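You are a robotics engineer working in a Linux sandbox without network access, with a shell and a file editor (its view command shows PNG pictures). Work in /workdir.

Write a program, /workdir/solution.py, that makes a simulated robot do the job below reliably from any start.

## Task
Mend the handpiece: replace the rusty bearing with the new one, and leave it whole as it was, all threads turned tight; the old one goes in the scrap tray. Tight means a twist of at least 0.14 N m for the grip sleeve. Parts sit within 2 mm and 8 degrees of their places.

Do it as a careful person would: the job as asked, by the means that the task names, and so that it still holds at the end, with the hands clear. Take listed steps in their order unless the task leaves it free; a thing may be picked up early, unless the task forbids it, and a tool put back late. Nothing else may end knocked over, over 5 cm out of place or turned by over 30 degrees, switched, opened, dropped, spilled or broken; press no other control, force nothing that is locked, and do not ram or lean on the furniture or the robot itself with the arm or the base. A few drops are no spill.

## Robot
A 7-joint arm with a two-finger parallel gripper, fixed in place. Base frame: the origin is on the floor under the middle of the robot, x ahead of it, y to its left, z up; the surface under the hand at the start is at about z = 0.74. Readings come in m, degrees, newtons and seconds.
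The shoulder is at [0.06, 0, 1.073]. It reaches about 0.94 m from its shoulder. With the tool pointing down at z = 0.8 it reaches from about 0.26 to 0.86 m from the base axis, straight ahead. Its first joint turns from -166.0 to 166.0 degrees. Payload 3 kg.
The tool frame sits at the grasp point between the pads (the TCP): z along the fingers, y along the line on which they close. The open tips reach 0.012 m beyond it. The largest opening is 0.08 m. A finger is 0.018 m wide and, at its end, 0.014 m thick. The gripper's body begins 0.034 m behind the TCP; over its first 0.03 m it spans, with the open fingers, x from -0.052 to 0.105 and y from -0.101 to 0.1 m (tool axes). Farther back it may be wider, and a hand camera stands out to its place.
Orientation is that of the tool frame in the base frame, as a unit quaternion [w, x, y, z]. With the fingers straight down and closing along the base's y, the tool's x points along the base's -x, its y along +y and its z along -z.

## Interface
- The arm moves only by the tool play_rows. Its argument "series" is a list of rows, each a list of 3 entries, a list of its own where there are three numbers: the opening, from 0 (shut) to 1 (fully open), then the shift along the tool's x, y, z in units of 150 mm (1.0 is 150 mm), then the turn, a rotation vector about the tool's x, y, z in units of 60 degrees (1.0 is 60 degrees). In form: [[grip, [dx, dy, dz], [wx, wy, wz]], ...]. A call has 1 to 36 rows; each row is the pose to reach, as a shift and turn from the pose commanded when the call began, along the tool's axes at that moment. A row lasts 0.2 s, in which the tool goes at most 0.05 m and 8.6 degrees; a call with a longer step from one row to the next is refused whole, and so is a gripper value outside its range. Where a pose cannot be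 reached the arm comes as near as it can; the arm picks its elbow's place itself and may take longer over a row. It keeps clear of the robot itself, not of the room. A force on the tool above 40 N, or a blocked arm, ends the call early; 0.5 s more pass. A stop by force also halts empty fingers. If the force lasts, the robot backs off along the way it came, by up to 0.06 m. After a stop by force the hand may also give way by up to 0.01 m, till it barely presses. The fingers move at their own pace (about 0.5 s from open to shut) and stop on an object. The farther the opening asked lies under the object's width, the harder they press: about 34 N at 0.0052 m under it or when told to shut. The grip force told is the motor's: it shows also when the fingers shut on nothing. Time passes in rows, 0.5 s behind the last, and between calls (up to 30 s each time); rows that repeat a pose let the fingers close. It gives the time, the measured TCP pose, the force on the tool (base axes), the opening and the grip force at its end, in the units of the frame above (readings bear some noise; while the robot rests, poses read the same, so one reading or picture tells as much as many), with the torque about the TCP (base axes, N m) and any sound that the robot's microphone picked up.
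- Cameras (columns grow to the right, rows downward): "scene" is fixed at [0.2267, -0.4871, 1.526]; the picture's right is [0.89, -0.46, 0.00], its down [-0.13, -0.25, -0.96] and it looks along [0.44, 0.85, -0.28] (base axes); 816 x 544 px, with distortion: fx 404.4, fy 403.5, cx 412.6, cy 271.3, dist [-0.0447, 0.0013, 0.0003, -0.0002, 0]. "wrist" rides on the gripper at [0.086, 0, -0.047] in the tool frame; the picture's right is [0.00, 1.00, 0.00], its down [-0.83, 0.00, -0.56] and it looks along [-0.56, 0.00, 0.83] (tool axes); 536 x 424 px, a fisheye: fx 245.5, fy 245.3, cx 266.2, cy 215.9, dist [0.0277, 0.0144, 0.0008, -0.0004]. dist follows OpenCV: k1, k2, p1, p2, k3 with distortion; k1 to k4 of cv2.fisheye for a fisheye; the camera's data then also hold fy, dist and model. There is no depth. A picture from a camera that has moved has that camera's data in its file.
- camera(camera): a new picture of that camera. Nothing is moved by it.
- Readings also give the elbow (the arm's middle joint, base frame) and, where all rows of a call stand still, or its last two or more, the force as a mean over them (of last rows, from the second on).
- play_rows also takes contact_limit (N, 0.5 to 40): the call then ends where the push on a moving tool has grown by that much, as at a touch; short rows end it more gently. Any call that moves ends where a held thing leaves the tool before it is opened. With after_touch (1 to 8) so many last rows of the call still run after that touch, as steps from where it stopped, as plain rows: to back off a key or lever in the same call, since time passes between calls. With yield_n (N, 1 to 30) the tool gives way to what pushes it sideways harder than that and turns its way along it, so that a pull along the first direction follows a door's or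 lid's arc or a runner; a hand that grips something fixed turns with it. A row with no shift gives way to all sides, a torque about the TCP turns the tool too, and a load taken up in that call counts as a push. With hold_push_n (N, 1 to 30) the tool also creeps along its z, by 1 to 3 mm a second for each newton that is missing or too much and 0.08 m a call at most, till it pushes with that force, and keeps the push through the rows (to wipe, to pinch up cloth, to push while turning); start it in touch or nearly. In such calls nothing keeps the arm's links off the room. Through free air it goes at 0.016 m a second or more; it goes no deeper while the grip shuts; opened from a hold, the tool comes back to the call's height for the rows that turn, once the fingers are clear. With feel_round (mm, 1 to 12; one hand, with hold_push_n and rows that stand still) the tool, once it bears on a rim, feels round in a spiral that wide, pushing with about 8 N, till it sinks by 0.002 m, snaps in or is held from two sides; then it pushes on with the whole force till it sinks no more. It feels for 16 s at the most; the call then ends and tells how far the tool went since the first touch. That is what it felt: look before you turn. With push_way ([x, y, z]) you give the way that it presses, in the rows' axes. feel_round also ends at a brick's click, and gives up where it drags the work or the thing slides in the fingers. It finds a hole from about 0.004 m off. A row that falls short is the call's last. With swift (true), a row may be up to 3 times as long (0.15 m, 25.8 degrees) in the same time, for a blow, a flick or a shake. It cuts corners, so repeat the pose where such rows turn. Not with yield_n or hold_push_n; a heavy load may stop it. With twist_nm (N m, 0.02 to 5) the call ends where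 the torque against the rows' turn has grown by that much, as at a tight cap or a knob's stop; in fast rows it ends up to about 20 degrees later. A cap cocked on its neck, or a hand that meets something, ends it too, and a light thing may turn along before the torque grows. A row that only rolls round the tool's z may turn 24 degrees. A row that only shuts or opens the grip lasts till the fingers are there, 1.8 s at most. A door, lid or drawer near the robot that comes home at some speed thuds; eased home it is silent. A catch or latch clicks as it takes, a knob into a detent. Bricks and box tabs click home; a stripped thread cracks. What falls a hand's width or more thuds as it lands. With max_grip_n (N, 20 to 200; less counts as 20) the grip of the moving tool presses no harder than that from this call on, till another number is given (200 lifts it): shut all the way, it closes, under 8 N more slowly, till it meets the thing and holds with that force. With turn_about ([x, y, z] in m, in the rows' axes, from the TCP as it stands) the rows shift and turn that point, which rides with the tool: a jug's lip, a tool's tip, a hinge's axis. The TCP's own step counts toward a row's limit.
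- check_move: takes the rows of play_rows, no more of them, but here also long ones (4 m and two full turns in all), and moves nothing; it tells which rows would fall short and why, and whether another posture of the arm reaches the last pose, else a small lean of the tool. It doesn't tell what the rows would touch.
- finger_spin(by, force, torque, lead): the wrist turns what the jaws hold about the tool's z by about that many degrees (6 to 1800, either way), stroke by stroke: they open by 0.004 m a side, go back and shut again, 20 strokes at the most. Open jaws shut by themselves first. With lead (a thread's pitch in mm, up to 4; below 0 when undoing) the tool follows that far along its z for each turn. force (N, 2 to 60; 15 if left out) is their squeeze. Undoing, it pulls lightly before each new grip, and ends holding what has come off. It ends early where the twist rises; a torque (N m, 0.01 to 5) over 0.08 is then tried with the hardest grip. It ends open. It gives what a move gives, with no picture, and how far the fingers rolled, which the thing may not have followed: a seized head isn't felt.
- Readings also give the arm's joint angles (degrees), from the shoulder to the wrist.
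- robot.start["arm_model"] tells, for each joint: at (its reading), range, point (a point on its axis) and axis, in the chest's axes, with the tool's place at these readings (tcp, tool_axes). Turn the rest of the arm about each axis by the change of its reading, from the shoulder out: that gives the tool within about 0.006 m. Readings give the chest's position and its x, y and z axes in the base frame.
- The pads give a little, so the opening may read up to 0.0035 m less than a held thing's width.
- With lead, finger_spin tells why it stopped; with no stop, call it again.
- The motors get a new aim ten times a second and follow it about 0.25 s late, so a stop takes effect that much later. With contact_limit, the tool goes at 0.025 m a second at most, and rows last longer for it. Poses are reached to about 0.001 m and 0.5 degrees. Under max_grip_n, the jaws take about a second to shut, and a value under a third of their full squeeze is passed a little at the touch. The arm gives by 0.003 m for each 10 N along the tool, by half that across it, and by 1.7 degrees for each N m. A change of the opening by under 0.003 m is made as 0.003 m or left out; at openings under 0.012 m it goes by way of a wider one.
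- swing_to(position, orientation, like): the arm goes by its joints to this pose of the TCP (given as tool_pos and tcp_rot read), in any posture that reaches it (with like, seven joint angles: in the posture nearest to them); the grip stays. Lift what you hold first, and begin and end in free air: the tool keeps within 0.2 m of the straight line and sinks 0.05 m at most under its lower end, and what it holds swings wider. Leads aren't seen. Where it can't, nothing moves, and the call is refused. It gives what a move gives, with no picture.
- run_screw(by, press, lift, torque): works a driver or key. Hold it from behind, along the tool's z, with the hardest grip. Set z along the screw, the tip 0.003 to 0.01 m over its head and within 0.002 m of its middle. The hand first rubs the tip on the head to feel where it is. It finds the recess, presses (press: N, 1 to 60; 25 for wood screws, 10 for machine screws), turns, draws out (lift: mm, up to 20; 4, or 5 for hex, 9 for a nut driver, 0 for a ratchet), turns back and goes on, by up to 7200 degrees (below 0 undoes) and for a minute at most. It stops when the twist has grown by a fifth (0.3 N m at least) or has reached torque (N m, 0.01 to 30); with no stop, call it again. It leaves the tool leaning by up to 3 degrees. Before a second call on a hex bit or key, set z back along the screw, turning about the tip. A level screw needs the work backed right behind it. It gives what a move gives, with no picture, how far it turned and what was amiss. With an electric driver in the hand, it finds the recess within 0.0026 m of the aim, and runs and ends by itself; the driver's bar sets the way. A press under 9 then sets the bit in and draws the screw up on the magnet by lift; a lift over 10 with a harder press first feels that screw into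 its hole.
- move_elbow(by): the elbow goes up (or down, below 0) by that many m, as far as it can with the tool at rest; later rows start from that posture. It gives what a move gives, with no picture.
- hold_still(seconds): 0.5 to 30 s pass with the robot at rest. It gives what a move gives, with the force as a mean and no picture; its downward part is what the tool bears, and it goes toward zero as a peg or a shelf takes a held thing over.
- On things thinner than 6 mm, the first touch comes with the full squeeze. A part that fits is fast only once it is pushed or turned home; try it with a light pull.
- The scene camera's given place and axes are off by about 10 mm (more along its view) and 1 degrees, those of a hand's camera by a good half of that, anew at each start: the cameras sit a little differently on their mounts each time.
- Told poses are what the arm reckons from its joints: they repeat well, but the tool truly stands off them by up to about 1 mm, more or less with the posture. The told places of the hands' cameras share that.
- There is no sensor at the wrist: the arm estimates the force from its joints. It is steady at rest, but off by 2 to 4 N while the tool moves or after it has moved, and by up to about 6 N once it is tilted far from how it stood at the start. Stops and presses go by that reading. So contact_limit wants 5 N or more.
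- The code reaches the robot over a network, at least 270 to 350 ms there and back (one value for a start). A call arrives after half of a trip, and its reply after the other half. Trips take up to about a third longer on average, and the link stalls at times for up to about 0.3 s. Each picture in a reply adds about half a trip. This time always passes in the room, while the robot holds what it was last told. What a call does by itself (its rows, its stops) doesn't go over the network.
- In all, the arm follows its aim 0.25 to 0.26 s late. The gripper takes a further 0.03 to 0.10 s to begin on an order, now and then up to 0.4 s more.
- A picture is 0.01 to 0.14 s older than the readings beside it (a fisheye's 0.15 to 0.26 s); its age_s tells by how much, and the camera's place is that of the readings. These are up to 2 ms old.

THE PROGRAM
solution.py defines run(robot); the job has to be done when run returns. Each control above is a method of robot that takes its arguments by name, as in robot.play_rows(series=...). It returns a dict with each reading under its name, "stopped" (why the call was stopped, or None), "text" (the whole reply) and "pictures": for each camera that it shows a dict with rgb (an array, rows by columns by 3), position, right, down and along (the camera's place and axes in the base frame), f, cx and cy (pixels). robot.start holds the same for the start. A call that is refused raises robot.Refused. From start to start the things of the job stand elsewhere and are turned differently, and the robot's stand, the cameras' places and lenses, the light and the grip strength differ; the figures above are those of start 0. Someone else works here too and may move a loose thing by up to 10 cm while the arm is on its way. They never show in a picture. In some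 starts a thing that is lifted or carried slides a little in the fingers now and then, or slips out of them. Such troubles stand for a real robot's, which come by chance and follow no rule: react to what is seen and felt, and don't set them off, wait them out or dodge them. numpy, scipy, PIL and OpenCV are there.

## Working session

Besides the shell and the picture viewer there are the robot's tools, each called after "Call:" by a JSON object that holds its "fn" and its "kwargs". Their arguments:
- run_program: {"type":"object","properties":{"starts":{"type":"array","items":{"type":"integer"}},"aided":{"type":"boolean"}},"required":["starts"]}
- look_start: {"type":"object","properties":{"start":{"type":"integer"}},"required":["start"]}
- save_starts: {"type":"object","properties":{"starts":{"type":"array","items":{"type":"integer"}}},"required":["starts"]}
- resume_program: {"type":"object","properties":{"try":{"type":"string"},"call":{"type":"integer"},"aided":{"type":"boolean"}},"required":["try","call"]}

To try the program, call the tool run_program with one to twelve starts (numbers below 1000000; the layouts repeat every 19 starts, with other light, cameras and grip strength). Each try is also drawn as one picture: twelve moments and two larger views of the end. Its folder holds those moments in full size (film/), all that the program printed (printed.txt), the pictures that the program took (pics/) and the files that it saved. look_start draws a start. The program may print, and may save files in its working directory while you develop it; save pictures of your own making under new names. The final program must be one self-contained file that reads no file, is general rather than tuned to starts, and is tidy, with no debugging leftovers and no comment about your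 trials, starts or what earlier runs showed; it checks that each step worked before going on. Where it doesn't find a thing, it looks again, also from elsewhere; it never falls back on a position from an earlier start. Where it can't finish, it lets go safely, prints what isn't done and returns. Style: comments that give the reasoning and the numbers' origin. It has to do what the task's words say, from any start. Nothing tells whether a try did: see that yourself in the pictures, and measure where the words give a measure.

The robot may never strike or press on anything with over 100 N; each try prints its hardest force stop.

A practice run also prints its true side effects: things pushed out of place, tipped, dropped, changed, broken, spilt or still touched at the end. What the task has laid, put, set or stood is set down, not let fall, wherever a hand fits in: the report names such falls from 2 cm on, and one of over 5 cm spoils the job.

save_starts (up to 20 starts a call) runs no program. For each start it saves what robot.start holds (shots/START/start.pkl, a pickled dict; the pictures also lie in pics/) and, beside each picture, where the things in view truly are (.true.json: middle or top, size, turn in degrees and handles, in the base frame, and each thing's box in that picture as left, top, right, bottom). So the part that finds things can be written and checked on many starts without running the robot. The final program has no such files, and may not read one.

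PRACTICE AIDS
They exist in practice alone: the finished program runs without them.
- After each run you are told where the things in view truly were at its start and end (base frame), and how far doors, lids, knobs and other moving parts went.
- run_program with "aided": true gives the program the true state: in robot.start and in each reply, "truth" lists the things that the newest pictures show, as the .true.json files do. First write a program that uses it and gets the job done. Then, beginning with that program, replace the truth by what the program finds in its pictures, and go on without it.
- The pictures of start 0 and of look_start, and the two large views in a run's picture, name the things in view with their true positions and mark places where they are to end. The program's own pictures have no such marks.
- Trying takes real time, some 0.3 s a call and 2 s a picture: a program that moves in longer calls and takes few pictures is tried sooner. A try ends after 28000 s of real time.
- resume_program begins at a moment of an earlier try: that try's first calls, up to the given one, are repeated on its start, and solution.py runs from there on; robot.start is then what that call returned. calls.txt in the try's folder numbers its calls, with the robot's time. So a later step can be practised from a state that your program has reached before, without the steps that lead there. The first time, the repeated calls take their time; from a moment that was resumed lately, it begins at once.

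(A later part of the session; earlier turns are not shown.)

```bash
cd /workdir; ls; ls dev runs | head -80; cat dev/core1.py; cat dev/base.py; cat dev/cam0.py
```

```text
dev
pics
runs
shots
solution.py
start0
dev:
base.py
cam0.py
core1.py
crop.py
e1.py
e2.py
e3.py
e4.py
e5.py
e6.py
e7.py
e8.py
e9.py
lib0.py
mont.py

runs:
002_start0
003_start0
004_start0
005_start0
006_start0
007_start0
008_start0
009_start0
010_start0
011_start1
011_start4
012_start10
012_start13
012_start15
012_start17
012_start2
012_start4
012_start7
012_start9
import numpy as np, cv2, pickle
from scipy.spatial.transform import Rotation
UP=np.array([0,0,1.])
def heading(deg): return np.array([np.cos(np.radians(deg)),np.sin(np.radians(deg)),0.])
def tool_axes(yaw,lean=0.):
    h=heading(yaw)
    return np.column_stack([-h,np.cross(UP,h),-UP])@Rotation.from_euler('y',-lean,degrees=True).as_matrix()
def quat_axes(q): return Rotation.from_quat([*q[1:],q[0]]).as_matrix()
def at(xy,z): return np.array([xy[0],xy[1],z],float)
SH=np.array([0.06,0,1.073])
def radial(p): return np.degrees(np.arctan2(p[1]-SH[1],p[0]-SH[0]))
class Arm:
    def __init__(s,robot):
        s.robot=robot; s.now=robot.start; s.opening=min(0.08,s.now['width']); s.yaw=None; s.sync(); s.k=0
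    @property
    def pos(s): return np.array(s.now['tool_pos'],float)
    @property
    def axes(s): return quat_axes(s.now['tcp_rot'])
    def sync(s):
        s.p=s.pos; s.R=s.axes; s._angles()
    def _angles(s):
        y=np.degrees(np.arctan2(-s.R[0,1],s.R[1,1])); ref=radial(s.p)-s.now['joint angles'][6]
        s.yaw=ref+(y-ref+180)%360-180
        s.lean=np.degrees(np.arctan2(s.R[:,2]@heading(s.yaw),-s.R[2,2]))
    def show(s,tag):
        l=s.now
        print(tag,'t',l['t'],'pos',l['tool_pos'],'err',np.round((s.pos-s.p)*1e3,1),'yaw %.0f lean %.0f'%(s.yaw,s.lean),'F',l['ft_force'],'T',l['ft_torque'][2],'w',l['width'],l['gripper_force'],'J',[round(j) for j in l['joint angles']],(l['stopped'] or '')[:75],[x for x in l['text'].split('\n') if 'sound' in x or 'heard' in x] or '')
    def go(s,p=None,yaw=None,lean=None,opening=None,step=0.04,turn=8.,rest=1,**kw):
        p=s.p if p is None else np.array(p,float); yaw=s.yaw if yaw is None else yaw; lean=s.lean if lean is None else lean
        if opening is not None: s.opening=opening
        n=int(max(1,np.ceil(np.linalg.norm(p-s.p)/step),np.ceil(np.hypot(yaw-s.yaw,lean-s.lean)/turn)))
        f=[k/n for k in range(1,n+1)]+[1.]*rest
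        way=[(s.p+(p-s.p)*t,s.yaw+(yaw-s.yaw)*t,s.lean+(lean-s.lean)*t) for t in f]
        chunk=36 if abs(yaw-s.yaw)<150 else 18
        while way:
            part,way=way[:chunk],way[chunk:]
            rows=[[s.opening/0.08,(s.R.T@(q-s.p)/0.15).tolist(),(Rotation.from_matrix(s.R.T@tool_axes(y,l)).as_rotvec(degrees=True)/60).tolist()] for q,y,l in part]
            s.now=s.robot.play_rows(series=rows,**kw)
            q,y,l=part[-1]
            if s.now['stopped']:
                d=q-s.p; t=np.clip((s.pos-s.p)@d/max(d@d,1e-12),0,1)
                if np.linalg.norm(s.p+t*d-s.pos)<0.002:
                    s.p=s.p+t*d; s.yaw+=t*(y-s.yaw); s.lean+=t*(l-s.lean); s.R=tool_axes(s.yaw,s.lean)
                else: s.sync()
                if 'contact_limit' not in kw or 'changed by' not in s.now['stopped']: s.show('STOP')
                return False
            s.p,s.yaw,s.lean,s.R=q,y,l,tool_axes(y,l)
        if not kw and np.linalg.norm(s.pos-s.p)<0.002: s.p=s.p+0.2*(s.pos-s.p)
        return True
    def snap(s,tag):
        r=s.robot.camera(camera='wrist'); s.truth=r.get('truth')
        pickle.dump(dict(pic=r['pictures']['wrist'],reading={k:v for k,v in r.items() if k not in('pictures','truth')},now={k:v for k,v in s.now.items() if k not in('pictures','truth')},truth=r.get('truth')),open(f'{s.k:03d}_{tag}.pkl','wb')); s.k+=1
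        return r
def wrist_reach(p,R):
    c=p-0.207*R[:,2]; d=SH-c; d=d-(d@R[:,2])*R[:,2]
    return np.linalg.norm(c+0.088*d/np.linalg.norm(d)-SH)
def hand_boxes(w):
    h=w/2
    return np.array([[[-.009,h,-.01],[.009,h+.014,.012]],[[-.009,-h-.014,-.01],[.009,-h,.012]],[[-.011,h,-.034],[.011,h+.027,-.01]],[[-.011,-h-.027,-.034],[.011,-h,-.01]],
      [[-.052,-.101,-.13],[.052,.101,-.034]],[[.052,-.025,-.11],[.105,.025,-.034]],[[-.06,-.06,-.3],[.06,.06,-.13]]])
def clearance(p,R,w,pts):
    q=(pts-p)@R; B=hand_boxes(w)
    d=np.maximum(B[:,None,0]-q,q-B[:,None,1])
    c=(np.linalg.norm(np.maximum(d,0),axis=2)+np.minimum(d.max(2),0)).min()
    low=min(p[2]+np.minimum(b[0]*R[2],b[1]*R[2]).sum() for b in B[4:])-0.74
    return min(c,low)
def cyl(c,r,z0,z1):
    return np.array([[c[0]+r*np.cos(t),c[1]+r*np.sin(t),z] for t in np.arange(12)*np.pi/6 for z in np.linspace(z0,z1,int((z1-z0)/0.008)+2)])
def rect(c,yaw,a,b,z):
    u=heading(yaw);v=np.cross(UP,u)
    P=[(x,y) for x in np.linspace(-a,a,9) for y in(-b,b)]+[(x,y) for x in(-a,a) for y in np.linspace(-b,b,9)]
    return np.array([at(c,z)+x*u+y*v for x,y in P])
class Lost(Exception): pass
def run(robot):
    try: job(robot)
    except Lost as e: print('LOST',e)
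def job(robot):
    a=Arm(robot); T={}
    def upd(r):
        for t in r.get('truth') or []:
            if 'centre' in t:
                o=T.get(t['name'])
                if o and t['name'] in('scrap tray','parts board','bearing holder') and np.linalg.norm(np.subtract(o['centre'],t['centre']))>0.003: print('MOVED',t['name'],o['centre'],o['yaw'],t['centre'],t['yaw'],'t',a.now['t'])
                T[t['name']]=t
    def snap(tag,name=None):
        upd(a.snap(tag))
        if name and name in T:
            t=T[name]; print('  ',tag,name,'inhand',np.round((np.array(t['centre'])-a.pos)@a.axes*1e3,1),'tilt',t['tilt'],'yaw',t['yaw'],'c',t['centre'],'w',a.now['width'])
    upd(robot.start)
    H=at(T['grip sleeve']['centre'],0); Y=T['grip sleeve']['yaw']+90; u=heading(Y); v=np.cross(UP,u)
    C=lambda n:np.array(T[n]['centre'])
    a.go(H+1.03*UP-0.02*u,Y,0,0.08); a.show('over'); snap('cal')
    for du,dv,z,dy,ln in [(0,0,.96,55,0),(0,0,.945,0,0),(0,0,.96,-55,0),(-.08,0,.93,0,25),(-0.02,0.1,.96,20,0),(-0.02,-0.12,.96,-10,0)]:
        a.go(H+z*UP+du*u+dv*v,Y+dy,ln); snap('cal')
    for n in('leaflet','parts board','bearing holder','scrap tray','new bearing'):
        if n in T: print(n,np.round([(C(n)-H)@u,(C(n)-H)@v],3),T[n]['yaw']+90-Y,T[n]['size'])
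        else: print(n,'not in truth')
    def obst(top):
        P=[cyl(H,.0135,.78,.83),cyl(H,.0135 if top>.89 else .006,.83,top),rect(H,Y,.024,.027,.781),cyl(H-.04*v,.01,.755,.778)]
        P.append(np.array([H+(.145+.193*t)*u+s*v+(.74+.265*t)*UP for t in np.linspace(0,1,30) for s in np.linspace(-.3,.25,30)]))
        if 'scrap tray' in T: P.append(rect(C('scrap tray'),T['scrap tray']['yaw'],.055,.04,.762))
        return np.vstack(P)
    def plan(p,w,top,leans=(0,8,16,24,-10,-20)):
        P=obst(top); best=None
        for ln in leans:
            for dy in range(-100,191,10):
                y=radial(p)+dy; R=tool_axes(y,ln)
                c=min(clearance(p+z*UP,R,w,P) for z in(0,.03)); r=max(wrist_reach(p+z*UP,R) for z in(0,.12))
                cost=abs(y-Y)/100+abs(ln)/8+max(0,.012-c)*600+max(0,r-.708)*600
                if best is None or cost<best[0]: best=(cost,y,ln,c,r)
        print('plan',np.round(p,3),np.round(best,3)); return best[1:3]
    def board(d):
        if 'parts board' in T: return at(C('parts board'),0)+d*heading(T['parts board']['yaw']+180)
        return H+(.16+d)*v
    def held(name,w):
        if a.now['width']<w-0.004:
            a.show('DROP '+name); a.go(opening=0.08); a.go(at(a.p,max(a.p[2],0.95))); snap('drop',name); a.go(at(a.p,.95),Y,0); snap('drop',name)
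            print(T[name]); p=C(name)
            if p[2]>.7:
                a.go(at(p,.95),radial(p),10 if wrist_reach(at(p,.95),tool_axes(radial(p)))>.7 else 0); snap('drop',name); a.go(at(p,.9)); snap('drop',name)
            raise Lost(name)
    def carry(name,w,p,yaw,z):
        a.go(at(a.p,z),step=.02); held(name,w); snap('lift',name)
        a.go(at(p,z),yaw); held(name,w); snap('carried',name)
    def fetch(p,yaw,ln,w,z=.95):
        a.go(at(a.p,max(z,a.p[2]))); a.go(at(p,z),yaw,ln,w)
    def grip(name):
        a.go(opening=0,rest=3,max_grip_n=200); a.show('grip'); snap('grip',name)
    def off(name): return C(name)-a.pos
    # polisher out
    yb,lb=plan(at(board(-.028),.78),.035,.886)
    fetch(H,Y,lb,.04); a.go(at(H,.904),step=.015); snap('pre'); grip('rubber polisher')
    a.go(at(H,.925),step=.004); a.show('pulled'); held('rubber polisher',.018)
    carry('rubber polisher',.018,board(-.028),yb,.935)
    a.go(at(board(-.028),.82),step=.03); held('rubber polisher',.018); snap('above','rubber polisher')
    a.go(at(board(-.028),.80),step=.01); held('rubber polisher',.018); snap('above','rubber polisher')
    a.go(at(a.p,.77),step=.004,contact_limit=6); a.show('parked'); held('rubber polisher',.018); a.go(opening=.035,rest=2); snap('parked','rubber polisher')
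    # sleeve off
    fetch(H,Y,0,.045,.93); snap('pre'); a.go(at(H,.857),step=.015); snap('pre')
    for k in range(3):
        a.now=robot.finger_spin(by=-1200,force=60,lead=-1.0); a.sync(); a.opening=0; a.show('spun'); print(a.now['text'].split('\n')[-3:])
        if a.now['stopped']: break
    snap('spun','grip sleeve')
    ys,ls=plan(at(board(.026),.778),.04,.886)
    if ls or a.now['width']>.03:
        a.go(at(H,.86)); a.go(opening=.045,rest=2); a.go(at(H,.861),Y,ls,turn=8); grip('grip sleeve')
    a.go(at(H,.928),step=.01,max_grip_n=200); held('grip sleeve',.026)
    carry('grip sleeve',.026,board(.026),ys,.935)
    a.go(at(board(.026),.83),step=.03); held('grip sleeve',.026); snap('above','grip sleeve')
    a.go(at(board(.026),.808),step=.01); held('grip sleeve',.026); snap('above','grip sleeve')
    a.go(at(a.p,.77),step=.004,contact_limit=6); a.show('parked'); held('grip sleeve',.026); a.go(opening=.04,rest=2); snap('parked','grip sleeve')
    # rusty bearing
    yt,lt=plan(at(C('scrap tray'),.76),.026,.886)
    fetch(H,Y,lt,.04,.92); snap('pre'); a.go(at(H,.863),step=.02); snap('pre'); grip('rusty bearing')
    a.go(at(H,.90),step=.006); held('rusty bearing',.016)
    carry('rusty bearing',.016,C('scrap tray'),yt,.91)
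    a.go(at(C('scrap tray'),.80),step=.03); held('rusty bearing',.016); snap('above','rusty bearing')
    a.go(at(C('scrap tray'),.76),step=.01,contact_limit=6); a.show('tray'); held('rusty bearing',.016); a.go(opening=.026,rest=2); a.go(at(a.p,.82)); snap('tray','rusty bearing')
    # new bearing
    yn,ln=plan(C('new bearing'),.035,.886)
    fetch(C('new bearing'),yn,ln,.035,.91); snap('holder'); a.go(at(C('new bearing'),.82),step=.03); snap('holder'); a.go(at(C('new bearing'),.795),step=.03); snap('holder')
    a.go(at(C('new bearing'),.766),step=.01); grip('new bearing'); a.go(at(a.p,.78),step=.005); held('new bearing',.016)
    carry('new bearing',.016,H,Y,.91)
    a.go(at(H,.895),step=.008); held('new bearing',.016); snap('above','new bearing')
    a.go(at(H,.855),step=.004,contact_limit=6); a.show('on'); snap('on','new bearing'); a.go(opening=.035,rest=2); a.go(at(H,.91)); snap('seated','new bearing')
    # sleeve on
    fetch(C('grip sleeve'),ys,ls,.04,.91); snap('sleeve'); a.go(at(C('grip sleeve'),.83),step=.03); snap('sleeve'); a.go(at(C('grip sleeve'),.783),step=.015); grip('grip sleeve')
    a.go(at(a.p,.81),step=.01); held('grip sleeve',.026)
    carry('grip sleeve',.026,H,Y,.935)
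    a.go(at(H,.925),step=.008); held('grip sleeve',.026); snap('above','grip sleeve')
    a.go(at(H,.85),step=.005,contact_limit=6); a.show('on'); snap('on','grip sleeve'); held('grip sleeve',.026)
    if ls: a.go(opening=.045,rest=2); a.go(at(H,.86),Y,0)
    for k in range(3):
        a.now=robot.finger_spin(by=1200,force=30,lead=1.0,torque=0.22); a.sync(); a.opening=.045; a.show('spun'); print(a.now['text'].split('\n')[-3:])
        if a.now['stopped']: break
    snap('tight','grip sleeve')
    a.go(at(H,.93)); a.go(yaw=Y); snap('tight','grip sleeve')
    # polisher in
    fetch(C('rubber polisher'),yb,lb,.035,.93); snap('pol'); a.go(at(C('rubber polisher'),.82),step=.03); snap('pol','rubber polisher'); a.go(at(C('rubber polisher'),.78),step=.015); grip('rubber polisher')
    a.go(at(a.p,.805),step=.008); held('rubber polisher',.018)
    carry('rubber polisher',.018,H,Y,.935)
    a.go(at(H,.92),step=.008); held('rubber polisher',.018); snap('above','rubber polisher')
    a.go(at(H,.895),step=.003,contact_limit=6); a.show('in'); snap('in','rubber polisher')
    a.go(at(H,.895),step=.002,contact_limit=18); a.show('in'); snap('in','rubber polisher')
    a.go(opening=.04,rest=2); a.go(at(H,.945),Y,0); snap('end','rubber polisher'); a.go(at(H,1.0))
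import numpy as np,pickle
from scipy.spatial.transform import Rotation as Rot
class Cam:
    def __init__(s,pic,d=np.zeros(6)):
        s.pic=pic
        R=np.array([pic['right'],pic['down'],pic['along']],float).T
        u,_,vt=np.linalg.svd(R); R=u@vt
        s.o=np.array(pic['position'],float)+R@d[:3]; s.R=R@Rot.from_rotvec(d[3:6]).as_matrix()
        s.f=np.array([pic['f'],pic['fy']]); s.c=np.array([pic['cx'],pic['cy']]); s.k=np.array(pic['dist'])
    def proj(s,P):
        q=(np.asarray(P,float)-s.o)@s.R; r=np.hypot(q[...,0],q[...,1])+1e-12; th=np.arctan2(r,q[...,2]); t2=th*th; k=s.k
        td=th*(1+t2*(k[0]+t2*(k[1]+t2*(k[2]+t2*k[3]))))
        return q[...,:2]*(td/r)[...,None]*s.f+s.c
    def ray(s,uv):
        m=(np.asarray(uv,float)-s.c)/s.f; td=np.linalg.norm(m,axis=-1)+1e-12; th=td.copy(); k=s.k
        for _ in range(12):
            t2=th*th; th=td/(1+t2*(k[0]+t2*(k[1]+t2*(k[2]+t2*k[3]))))
        return np.concatenate([m*(np.sin(th)/td)[...,None],np.cos(th)[...,None]],-1)@s.R.T
    def hit(s,uv,z):
        d=s.ray(uv); return s.o+d*((z-s.o[2])/d[...,2])[...,None]
def L(f): return pickle.load(open(f,'rb'))
```

```bash
cd /workdir; cat runs/012_start4/printed.txt | cut -c1-220 | head -150; nproc; free -g; python3 -c "import cv2, scipy, numpy; print(cv2.__version__, scipy.__version__, numpy.__version__)"
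```

```text
over t 3.5 pos [0.3809, 0.6626, 1.0291] err [ 0.  -0.2 -0.7] yaw 45 lean 0 F [-0.1, -0.7, -0.3] T -0.09 w 0.0799 0.0 J [47, 40, 25, 70, -16, 74, 27]  
leaflet [ 0.317 -0.05 ] 2.0 [0.42, 0.193, 0.265]
parts board [-0.     0.161] 0.0 [0.11, 0.056, 0.028]
bearing holder [-0.025 -0.18 ] 5.0 [0.096, 0.056, 0.027]
scrap tray [ 0.096 -0.113] 77.0 [0.11, 0.08, 0.022]
new bearing [-0.028 -0.155] 5.0 [0.017, 0.017, 0.006]
plan [0.301 0.771 0.78 ] [1.023e+00 4.266e+01 8.000e+00 1.900e-02 7.030e-01]
grip t 30.7 pos [0.3949, 0.6772, 0.9037] err [-0.1  0.2 -0.2] yaw 45 lean 8 F [-0.8, 0.8, 0.8] T 0.03 w 0.0192 41.0 J [48, 46, 21, 80, -23, 51, 31]  
   grip rubber polisher inhand [ 1.7 -0.2 11.6] tilt 3 yaw -45.0 c [0.395, 0.677, 0.892] w 0.0192
pulled t 33.6 pos [0.3952, 0.6769, 0.9248] err [ 0.2 -0.1 -0.2] yaw 45 lean 8 F [0.2, 0.3, -1.8] T -0.35 w 0.0192 41.3 J [48, 44, 22, 80, -22, 53, 31]  ['heard: pop']
   lift rubber polisher inhand [ 1.  -0.5 11.6] tilt 3 yaw -45.0 c [0.396, 0.677, 0.923] w 0.0192
   carried rubber polisher inhand [ 2.  -0.6 11.3] tilt 3 yaw -47.0 c [0.301, 0.77, 0.923] w 0.0192
   above rubber polisher inhand [ 2.5 -1.2 12.6] tilt 3 yaw -47.0 c [0.301, 0.77, 0.807] w 0.0192
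   above rubber polisher inhand [ 2.4 -1.3 11.8] tilt 3 yaw -47.0 c [0.301, 0.77, 0.788] w 0.0192
parked t 45.2 pos [0.301, 0.7713, 0.7825] err [0.2 0.  0. ] yaw 43 lean 8 F [0.2, -1.0, 0.2] T 0.0 w 0.0192 40.6 J [65, 71, 17, 50, -24, 54, 40] stopped in row 6: the force on the tool changed by as much as was asked; th
   parked rubber polisher inhand [ 3.  -0.9 14.2] tilt 3 yaw -47.0 c [0.301, 0.77, 0.768] w 0.0354
spun t 128.1 pos [0.3936, 0.6791, 0.8599] err [0. 0. 0.] yaw 275 lean -0 F [-0.7, 0.3, 1.2] T -0.09 w 0.0408 0.0 J [37, 61, 43, 69, -42, 64, -193]  
['chest axes: [[1.0, 0.0, 0.0], [0.0, 1.0, 0.0], [0.0, 0.0, 1.0]]', 'fingers rolled: -951.0', 'strokes: 7']
spun t 159.6 pos [0.3934, 0.6775, 0.8659] err [0. 0. 0.] yaw 275 lean -0 F [0.1, -0.4, -2.2] T -0.41 w 0.0259 41.0 J [37, 60, 43, 70, -41, 64, -194] it has come off its thread and is still held 
['fingers rolled: -360.0', 'strokes: 3', 'stopped: it has come off its thread and is still held']
   spun grip sleeve inhand [-0.6  0.5  3.9] tilt 1 yaw -169.0 c [0.394, 0.677, 0.862] w 0.0259
plan [0.263 0.808 0.778] [2.1090e+00 5.5929e+01 1.6000e+01 4.2000e-02 7.0500e-01]
grip t 173.6 pos [0.3938, 0.678, 0.8619] err [-1.3  1.   0.8] yaw 45 lean 16 F [-0.7, 3.0, -0.6] T -0.14 w 0.0259 40.1 J [65, 44, -1, 89, -8, 32, 26]  
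   grip grip sleeve inhand [ 1.2 -1.6  4.7] tilt 0 yaw -159.0 c [0.395, 0.677, 0.857] w 0.0259
   lift grip sleeve inhand [ 1.3 -1.4  5.2] tilt 1 yaw -158.0 c [0.396, 0.676, 0.929] w 0.0257
   carried grip sleeve inhand [ 1.7 -1.7  6. ] tilt 1 yaw -147.0 c [0.263, 0.807, 0.929] w 0.0257
   above grip sleeve inhand [ 2.  -2.2  5.5] tilt 1 yaw -147.0 c [0.264, 0.807, 0.825] w 0.0257
   above grip sleeve inhand [ 2.  -1.5  6.1] tilt 1 yaw -147.0 c [0.264, 0.807, 0.802] w 0.0257
parked t 188.7 pos [0.2629, 0.8088, 0.7845] err [0.2 0.5 0. ] yaw 56 lean 16 F [-0.1, -0.9, -1.0] T 0.11 w 0.0257 41.1 J [75, 72, 2, 50, -11, 43, 27] stopped in row 9: the force on the tool changed by as much as was aske
   parked grip sleeve inhand [ 1.8 -1.3  6.3] tilt 0 yaw -147.0 c [0.264, 0.808, 0.778] w 0.0397
plan [0.543 0.665 0.76 ] [5.7400e+00 4.4009e+01 1.6000e+01 6.0000e-03 6.9500e-01]
grip t 201.5 pos [0.394, 0.678, 0.863] err [-1.   0.9  0.1] yaw 45 lean 16 F [-1.9, 1.5, -1.0] T 0.01 w 0.0159 40.7 J [64, 44, 0, 88, -10, 32, 27]  
   grip rusty bearing inhand [ 0.6 -1.4  1.9] tilt 0 yaw -45.0 c [0.395, 0.677, 0.861] w 0.0159
   lift rusty bearing inhand [ 0.7 -1.   1.3] tilt 0 yaw -45.0 c [0.396, 0.676, 0.909] w 0.0159
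   carried rusty bearing inhand [ 0.6 -0.5  2.3] tilt 0 yaw -46.0 c [0.544, 0.664, 0.908] w 0.0159
   above rusty bearing inhand [ 1.2 -0.9  1.2] tilt 0 yaw -46.0 c [0.543, 0.664, 0.798] w 0.0159
tray t 214.8 pos [0.5431, 0.6653, 0.7617] err [ 0.1  0.3 -0. ] yaw 44 lean 16 F [-0.7, -1.3, 0.4] T -0.01 w 0.0159 41.1 J [53, 70, 2, 57, -7, 37, 15] stopped in row 5: the force on the tool changed by as much as was aske
   tray rusty bearing inhand [20.9 -1.  69.5] tilt 0 yaw -46.0 c [0.543, 0.664, 0.747] w 0.0259
plan [0.485 0.548 0.765] [2.8000e-02 4.2205e+01 0.0000e+00 2.2000e-02 6.1400e-01]
grip t 231.1 pos [0.4844, 0.5482, 0.7656] err [-0.5  0.2 -0.3] yaw 42 lean 0 F [0.4, 0.9, 0.6] T -0.18 w 0.0167 40.8 J [49, 50, 4, 90, -5, 40, 13]  
   grip new bearing inhand [-0.3 -0.6  0.6] tilt 0 yaw -40.0 c [0.485, 0.548, 0.765] w 0.0167
   lift new bearing inhand [-0.4 -0.1  0.5] tilt 0 yaw -40.0 c [0.485, 0.548, 0.91] w 0.0167
   carried new bearing inhand [-0.6 -0.9  0.6] tilt 0 yaw -37.0 c [0.396, 0.677, 0.909] w 0.0167
   above new bearing inhand [-0.2 -0.9  0.8] tilt 0 yaw -37.0 c [0.396, 0.677, 0.894] w 0.0167
on t 244.8 pos [0.3954, 0.6775, 0.8898] err [ 0.4  0.4 -0. ] yaw 45 lean 0 F [0.2, -1.0, 0.1] T -0.1 w 0.0167 40.7 J [59, 50, 8, 71, -7, 60, 22] stopped in row 4: the force on the tool changed by as much as was asked; th
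   on new bearing inhand [-0.8 -1.5  0.8] tilt 0 yaw -36.0 c [0.397, 0.677, 0.889] w 0.0167
   seated new bearing inhand [-40.2 -49.5 162.6] tilt 90 yaw -85.0 c [0.459, 0.671, 0.748] w 0.0348
grip t 259.7 pos [0.2644, 0.8082, 0.7828] err [ 0.3  0.1 -0.2] yaw 56 lean 16 F [0.2, -1.4, -1.8] T -0.05 w 0.0257 40.8 J [74, 72, 6, 50, -16, 43, 29]  
   grip grip sleeve inhand [ 1.7 -1.2  3.5] tilt 0 yaw -146.0 c [0.265, 0.807, 0.779] w 0.0257
   lift grip sleeve inhand [ 1.3 -1.2  4. ] tilt 0 yaw -146.0 c [0.265, 0.807, 0.931] w 0.0257
   carried grip sleeve inhand [ 0.7 -1.1  3.1] tilt 1 yaw -157.0 c [0.396, 0.676, 0.932] w 0.0257
   above grip sleeve inhand [ 0.9 -0.9  3.8] tilt 1 yaw -157.0 c [0.396, 0.676, 0.921] w 0.0257
on t 273.9 pos [0.3939, 0.6781, 0.8599] err [-1.1  1.1  0. ] yaw 45 lean 16 F [0.8, 2.3, -0.4] T 0.1 w 0.0257 41.2 J [61, 45, 4, 89, -14, 32, 29] stopped in row 15: the force on the tool changed by as much as was asked; 
   on grip sleeve inhand [ 0.8 -1.6  2.8] tilt 0 yaw -156.0 c [0.395, 0.677, 0.857] w 0.0257
spun t 341.0 pos [0.394, 0.6783, 0.858] err [0. 0. 0.] yaw -46 lean -1 F [0.3, 0.4, -0.1] T -0.38 w 0.0405 0.1 J [67, 52, -4, 72, 5, 56, 107]  
['chest axes: [[1.0, 0.0, 0.0], [0.0, 1.0, 0.0], [0.0, 0.0, 1.0]]', 'fingers rolled: 990.0', 'strokes: 7']
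spun t 364.9 pos [0.3938, 0.6786, 0.8577] err [0. 0. 0.] yaw 96 lean 1 F [0.4, 1.0, -0.9] T -0.19 w 0.0405 0.0 J [50, 54, 20, 71, -18, 58, -23] the twist at the wrist rose to the torque asked for 
['fingers rolled: 87.0', 'strokes: 3', 'stopped: the twist at the wrist rose to the torque asked for']
   tight grip sleeve inhand [ 1.8 -1.   4.7] tilt 0 yaw -159.0 c [0.395, 0.677, 0.853] w 0.0405
   tight grip sleeve inhand [ 1.  -0.1 76.9] tilt 0 yaw -159.0 c [0.395, 0.677, 0.853] w 0.0446
   pol rubber polisher inhand [ 6.7  0.4 51.6] tilt 1 yaw -47.0 c [0.302, 0.769, 0.768] w 0.0346
grip t 380.5 pos [0.302, 0.7689, 0.7801] err [ 0.  -0.1  0.1] yaw 43 lean 8 F [-0.3, -0.1, -1.3] T -0.05 w 0.0194 41.6 J [68, 70, 9, 52, -15, 52, 37]  
   grip rubber polisher inhand [ 0.1 -1.3 12.2] tilt 0 yaw -49.0 c [0.304, 0.769, 0.768] w 0.0194
MOVED parts board [0.284, 0.789, 0.754] -47.0 [0.285, 0.789, 0.909] -47.0 t 385.4
   lift rubber polisher inhand [-0.3 -0.9 11.5] tilt 0 yaw -49.0 c [0.304, 0.769, 0.923] w 0.0194
MOVED parts board [0.285, 0.789, 0.909] -47.0 [0.377, 0.697, 0.909] -45.0 t 387.9
   carried rubber polisher inhand [ 0.6 -1.1 12.5] tilt 0 yaw -47.0 c [0.397, 0.677, 0.923] w 0.0194
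MOVED parts board [0.377, 0.697, 0.909] -45.0 [0.377, 0.697, 0.898] -45.0 t 390.0
   above rubber polisher inhand [ 0.7 -1.2 11.5] tilt 0 yaw -47.0 c [0.397, 0.677, 0.912] w 0.0194
in t 392.2 pos [0.3953, 0.6772, 0.9235] err [0. 0. 0.] yaw 45 lean 8 F [-0.1, 0.5, 0.3] T 0.01 w 0.0194 40.9 J [56, 42, 11, 80, -13, 51, 26] stopped in row 3: the force on the tool changed by as much as was asked; th 
   in rubber polisher inhand [ 0.5 -1.3 11.5] tilt 0 yaw -47.0 c [0.397, 0.677, 0.912] w 0.0194
in t 395.1 pos [0.3955, 0.6773, 0.9234] err [ 0.2  0.1 -0. ] yaw 45 lean 8 F [-0.7, 0.0, -0.1] T -0.04 w 0.0194 41.0 J [56, 43, 11, 80, -13, 51, 26] stopped in row 7: the force on the tool changed by as much as was asked
   in rubber polisher inhand [ 0.  -0.6 11.5] tilt 0 yaw -47.0 c [0.397, 0.678, 0.912] w 0.0194
MOVED parts board [0.377, 0.697, 0.898] -45.0 [0.24, 0.725, 0.756] -158.0 t 398.9
   end rubber polisher inhand [ 95.8 178.6 198.1] tilt 72 yaw 88.0 c [0.2, 0.735, 0.747] w 0.0394
2
               total        used        free      shared  buff/cache   available
Mem:               3           0           3           0           0           3
Swap:              0           0           0
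4.12.0 1.16.1 2.3.5
```

```bash
cd /workdir; cat dev/mont.py dev/crop.py; ls runs/012_start7; ls runs/012_start7/pics | head; ls shots/3 shots/3/pics; cat shots/3/pics/*wrist*.true.json | head -c 3000
```

```text
import sys,pickle,cv2,numpy as np
def load(f):
    if f.endswith('.pkl'): return pickle.load(open(f,'rb'))['pic']['rgb'][:,:,::-1]
    return cv2.imread(f)
def mont(ims,cols,out,sc=1):
    ims=[cv2.resize(np.ascontiguousarray(i),None,fx=sc,fy=sc,interpolation=cv2.INTER_CUBIC) for i in ims]
    while len(ims)%cols: ims.append(ims[0]*0)
    cv2.imwrite(out,np.vstack([np.hstack(ims[i:i+cols]) for i in range(0,len(ims),cols)]))
if __name__=='__main__':
    out,cols,sc,rot=sys.argv[1],int(sys.argv[2]),float(sys.argv[3]),int(sys.argv[4])
    ims=[load(f) for f in sys.argv[5:]]
    if rot: ims=[i[::-1,::-1] for i in ims]
    mont(ims,cols,out,sc)
import sys,cv2,numpy as np
sys.path.insert(0,'/workdir/dev')
from mont import load
def crop(f,x0,y0,x1,y1,sc,gain=1.0,grid=True):
    im=np.ascontiguousarray(load(f)) if isinstance(f,str) else f
    c=np.clip(im[y0:y1,x0:x1].astype(float)*gain,0,255).astype(np.uint8)
    c=cv2.resize(c,None,fx=sc,fy=sc,interpolation=cv2.INTER_CUBIC)
    if grid:
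        for x in range((x0+9)//10*10,x1,10):
            X=int((x-x0+.5)*sc); cv2.line(c,(X,0),(X,8),(0,255,255),1)
            if x%20==0: cv2.putText(c,str(x),(X-12,20),0,0.4,(0,255,255),1)
        for y in range((y0+9)//10*10,y1,10):
            Y=int((y-y0+.5)*sc); cv2.line(c,(0,Y),(8,Y),(0,255,255),1); cv2.putText(c,str(y),(10,Y+4),0,0.4,(0,255,255),1)
    return c
if __name__=='__main__':
    out=sys.argv[1]; x0,y0,x1,y1,sc=map(int,sys.argv[2:7]); gain=float(sys.argv[7]); cols=int(sys.argv[8])
    ims=[crop(f,x0,y0,x1,y1,sc,gain) for f in sys.argv[9:]]
    while len(ims)%cols: ims.append(ims[0]*0)
    cv2.imwrite(out,np.vstack([np.hstack(ims[i:i+cols]) for i in range(0,len(ims),cols)]))
000_cal.pkl
001_cal.pkl
002_cal.pkl
003_cal.pkl
004_cal.pkl
005_cal.pkl
006_cal.pkl
007_pre.pkl
008_grip.pkl
009_lift.pkl
010_carried.pkl
011_above.pkl
012_above.pkl
013_parked.pkl
014_pre.pkl
015_pre.pkl
016_spun.pkl
017_lift.pkl
018_carried.pkl
019_above.pkl
020_above.pkl
021_parked.pkl
022_pre.pkl
023_pre.pkl
024_grip.pkl
025_lift.pkl
026_carried.pkl
027_above.pkl
028_tray.pkl
029_holder.pkl
030_holder.pkl
031_holder.pkl
032_grip.pkl
033_lift.pkl
034_carried.pkl
035_above.pkl
036_on.pkl
037_seated.pkl
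038_sleeve.pkl
039_sleeve.pkl
040_grip.pkl
041_lift.pkl
042_carried.pkl
043_above.pkl
044_on.pkl
045_tight.pkl
046_tight.pkl
047_pol.pkl
048_pol.pkl
049_grip.pkl
050_lift.pkl
051_carried.pkl
052_above.pkl
053_in.pkl
054_in.pkl
055_end.pkl
calls.txt
film
film.png
pics
printed.txt
solution.py
000_scene.json
000_scene.png
000_wrist.json
000_wrist.png
002_wrist.json
002_wrist.png
004_wrist.json
004_wrist.png
007_wrist.json
007_wrist.png
shots/3:
pics
start.pkl

shots/3/pics:
000_scene.json
000_scene.png
000_scene.true.json
000_wrist.json
000_wrist.png
000_wrist.true.json
{"time_s": 0.0, "things": [{"name": "new bearing", "centre": [0.468, 0.454, 0.765], "size": [0.017, 0.017, 0.006], "yaw": -19.0, "tilt": 0, "foot_top_z": [0.762, 0.768], "box": [265, 259, 274, 266]}, {"name": "grip sleeve", "centre": [0.395, 0.607, 0.853], "size": [0.027, 0.027, 0.057], "yaw": -45.0, "tilt": 0, "foot_top_z": [0.825, 0.882], "box": [346, 250, 369, 284]}, {"name": "rubber polisher", "centre": [0.395, 0.607, 0.892], "size": [0.019, 0.019, 0.035], "yaw": -45.0, "tilt": 0, "foot_top_z": [0.874, 0.909], "box": [360, 280, 375, 296]}, {"name": "scrap tray", "top": [0.591, 0.547, 0.744], "size": [0.1, 0.07], "yaw": -55.0}, {"name": "parts board", "centre": [0.281, 0.72, 0.754], "size": [0.11, 0.056, 0.028], "yaw": -45.0, "tilt": 0, "foot_top_z": [0.74, 0.768], "box": [376, 149, 437, 208]}]}
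```

View /workdir/start0/pics/000_wrist.png

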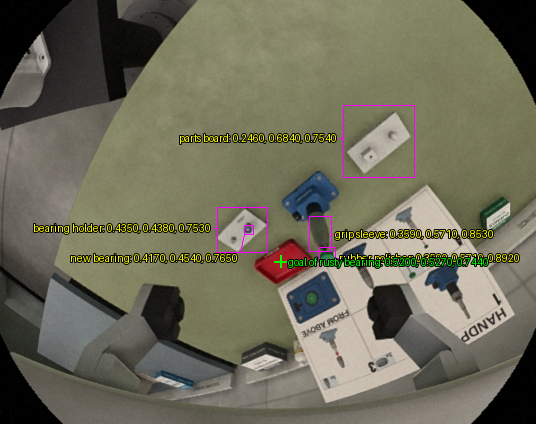

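View /workdir/start0/pics/000_scene.png

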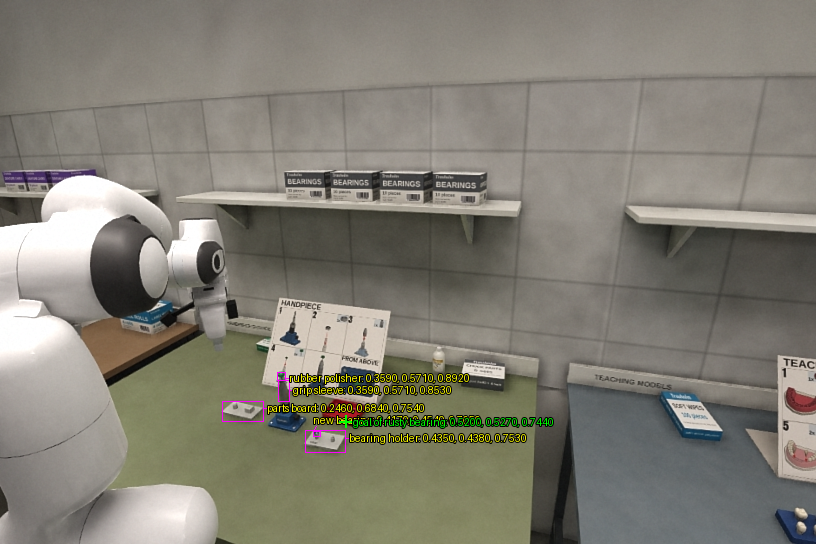

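```bash
cd /workdir; mkdir -p /tmp/v; python3 dev/mont.py /tmp/v/a.png 3 1 1 runs/012_start7/00[0-7]_*.pkl runs/012_start7/008_grip.pkl; python3 dev/mont.py /tmp/v/b.png 5 0.7 1 $(for i in $(seq 0 18); do echo shots/$i/pics/000_wrist.png; done)
```

```text
(no output)
```

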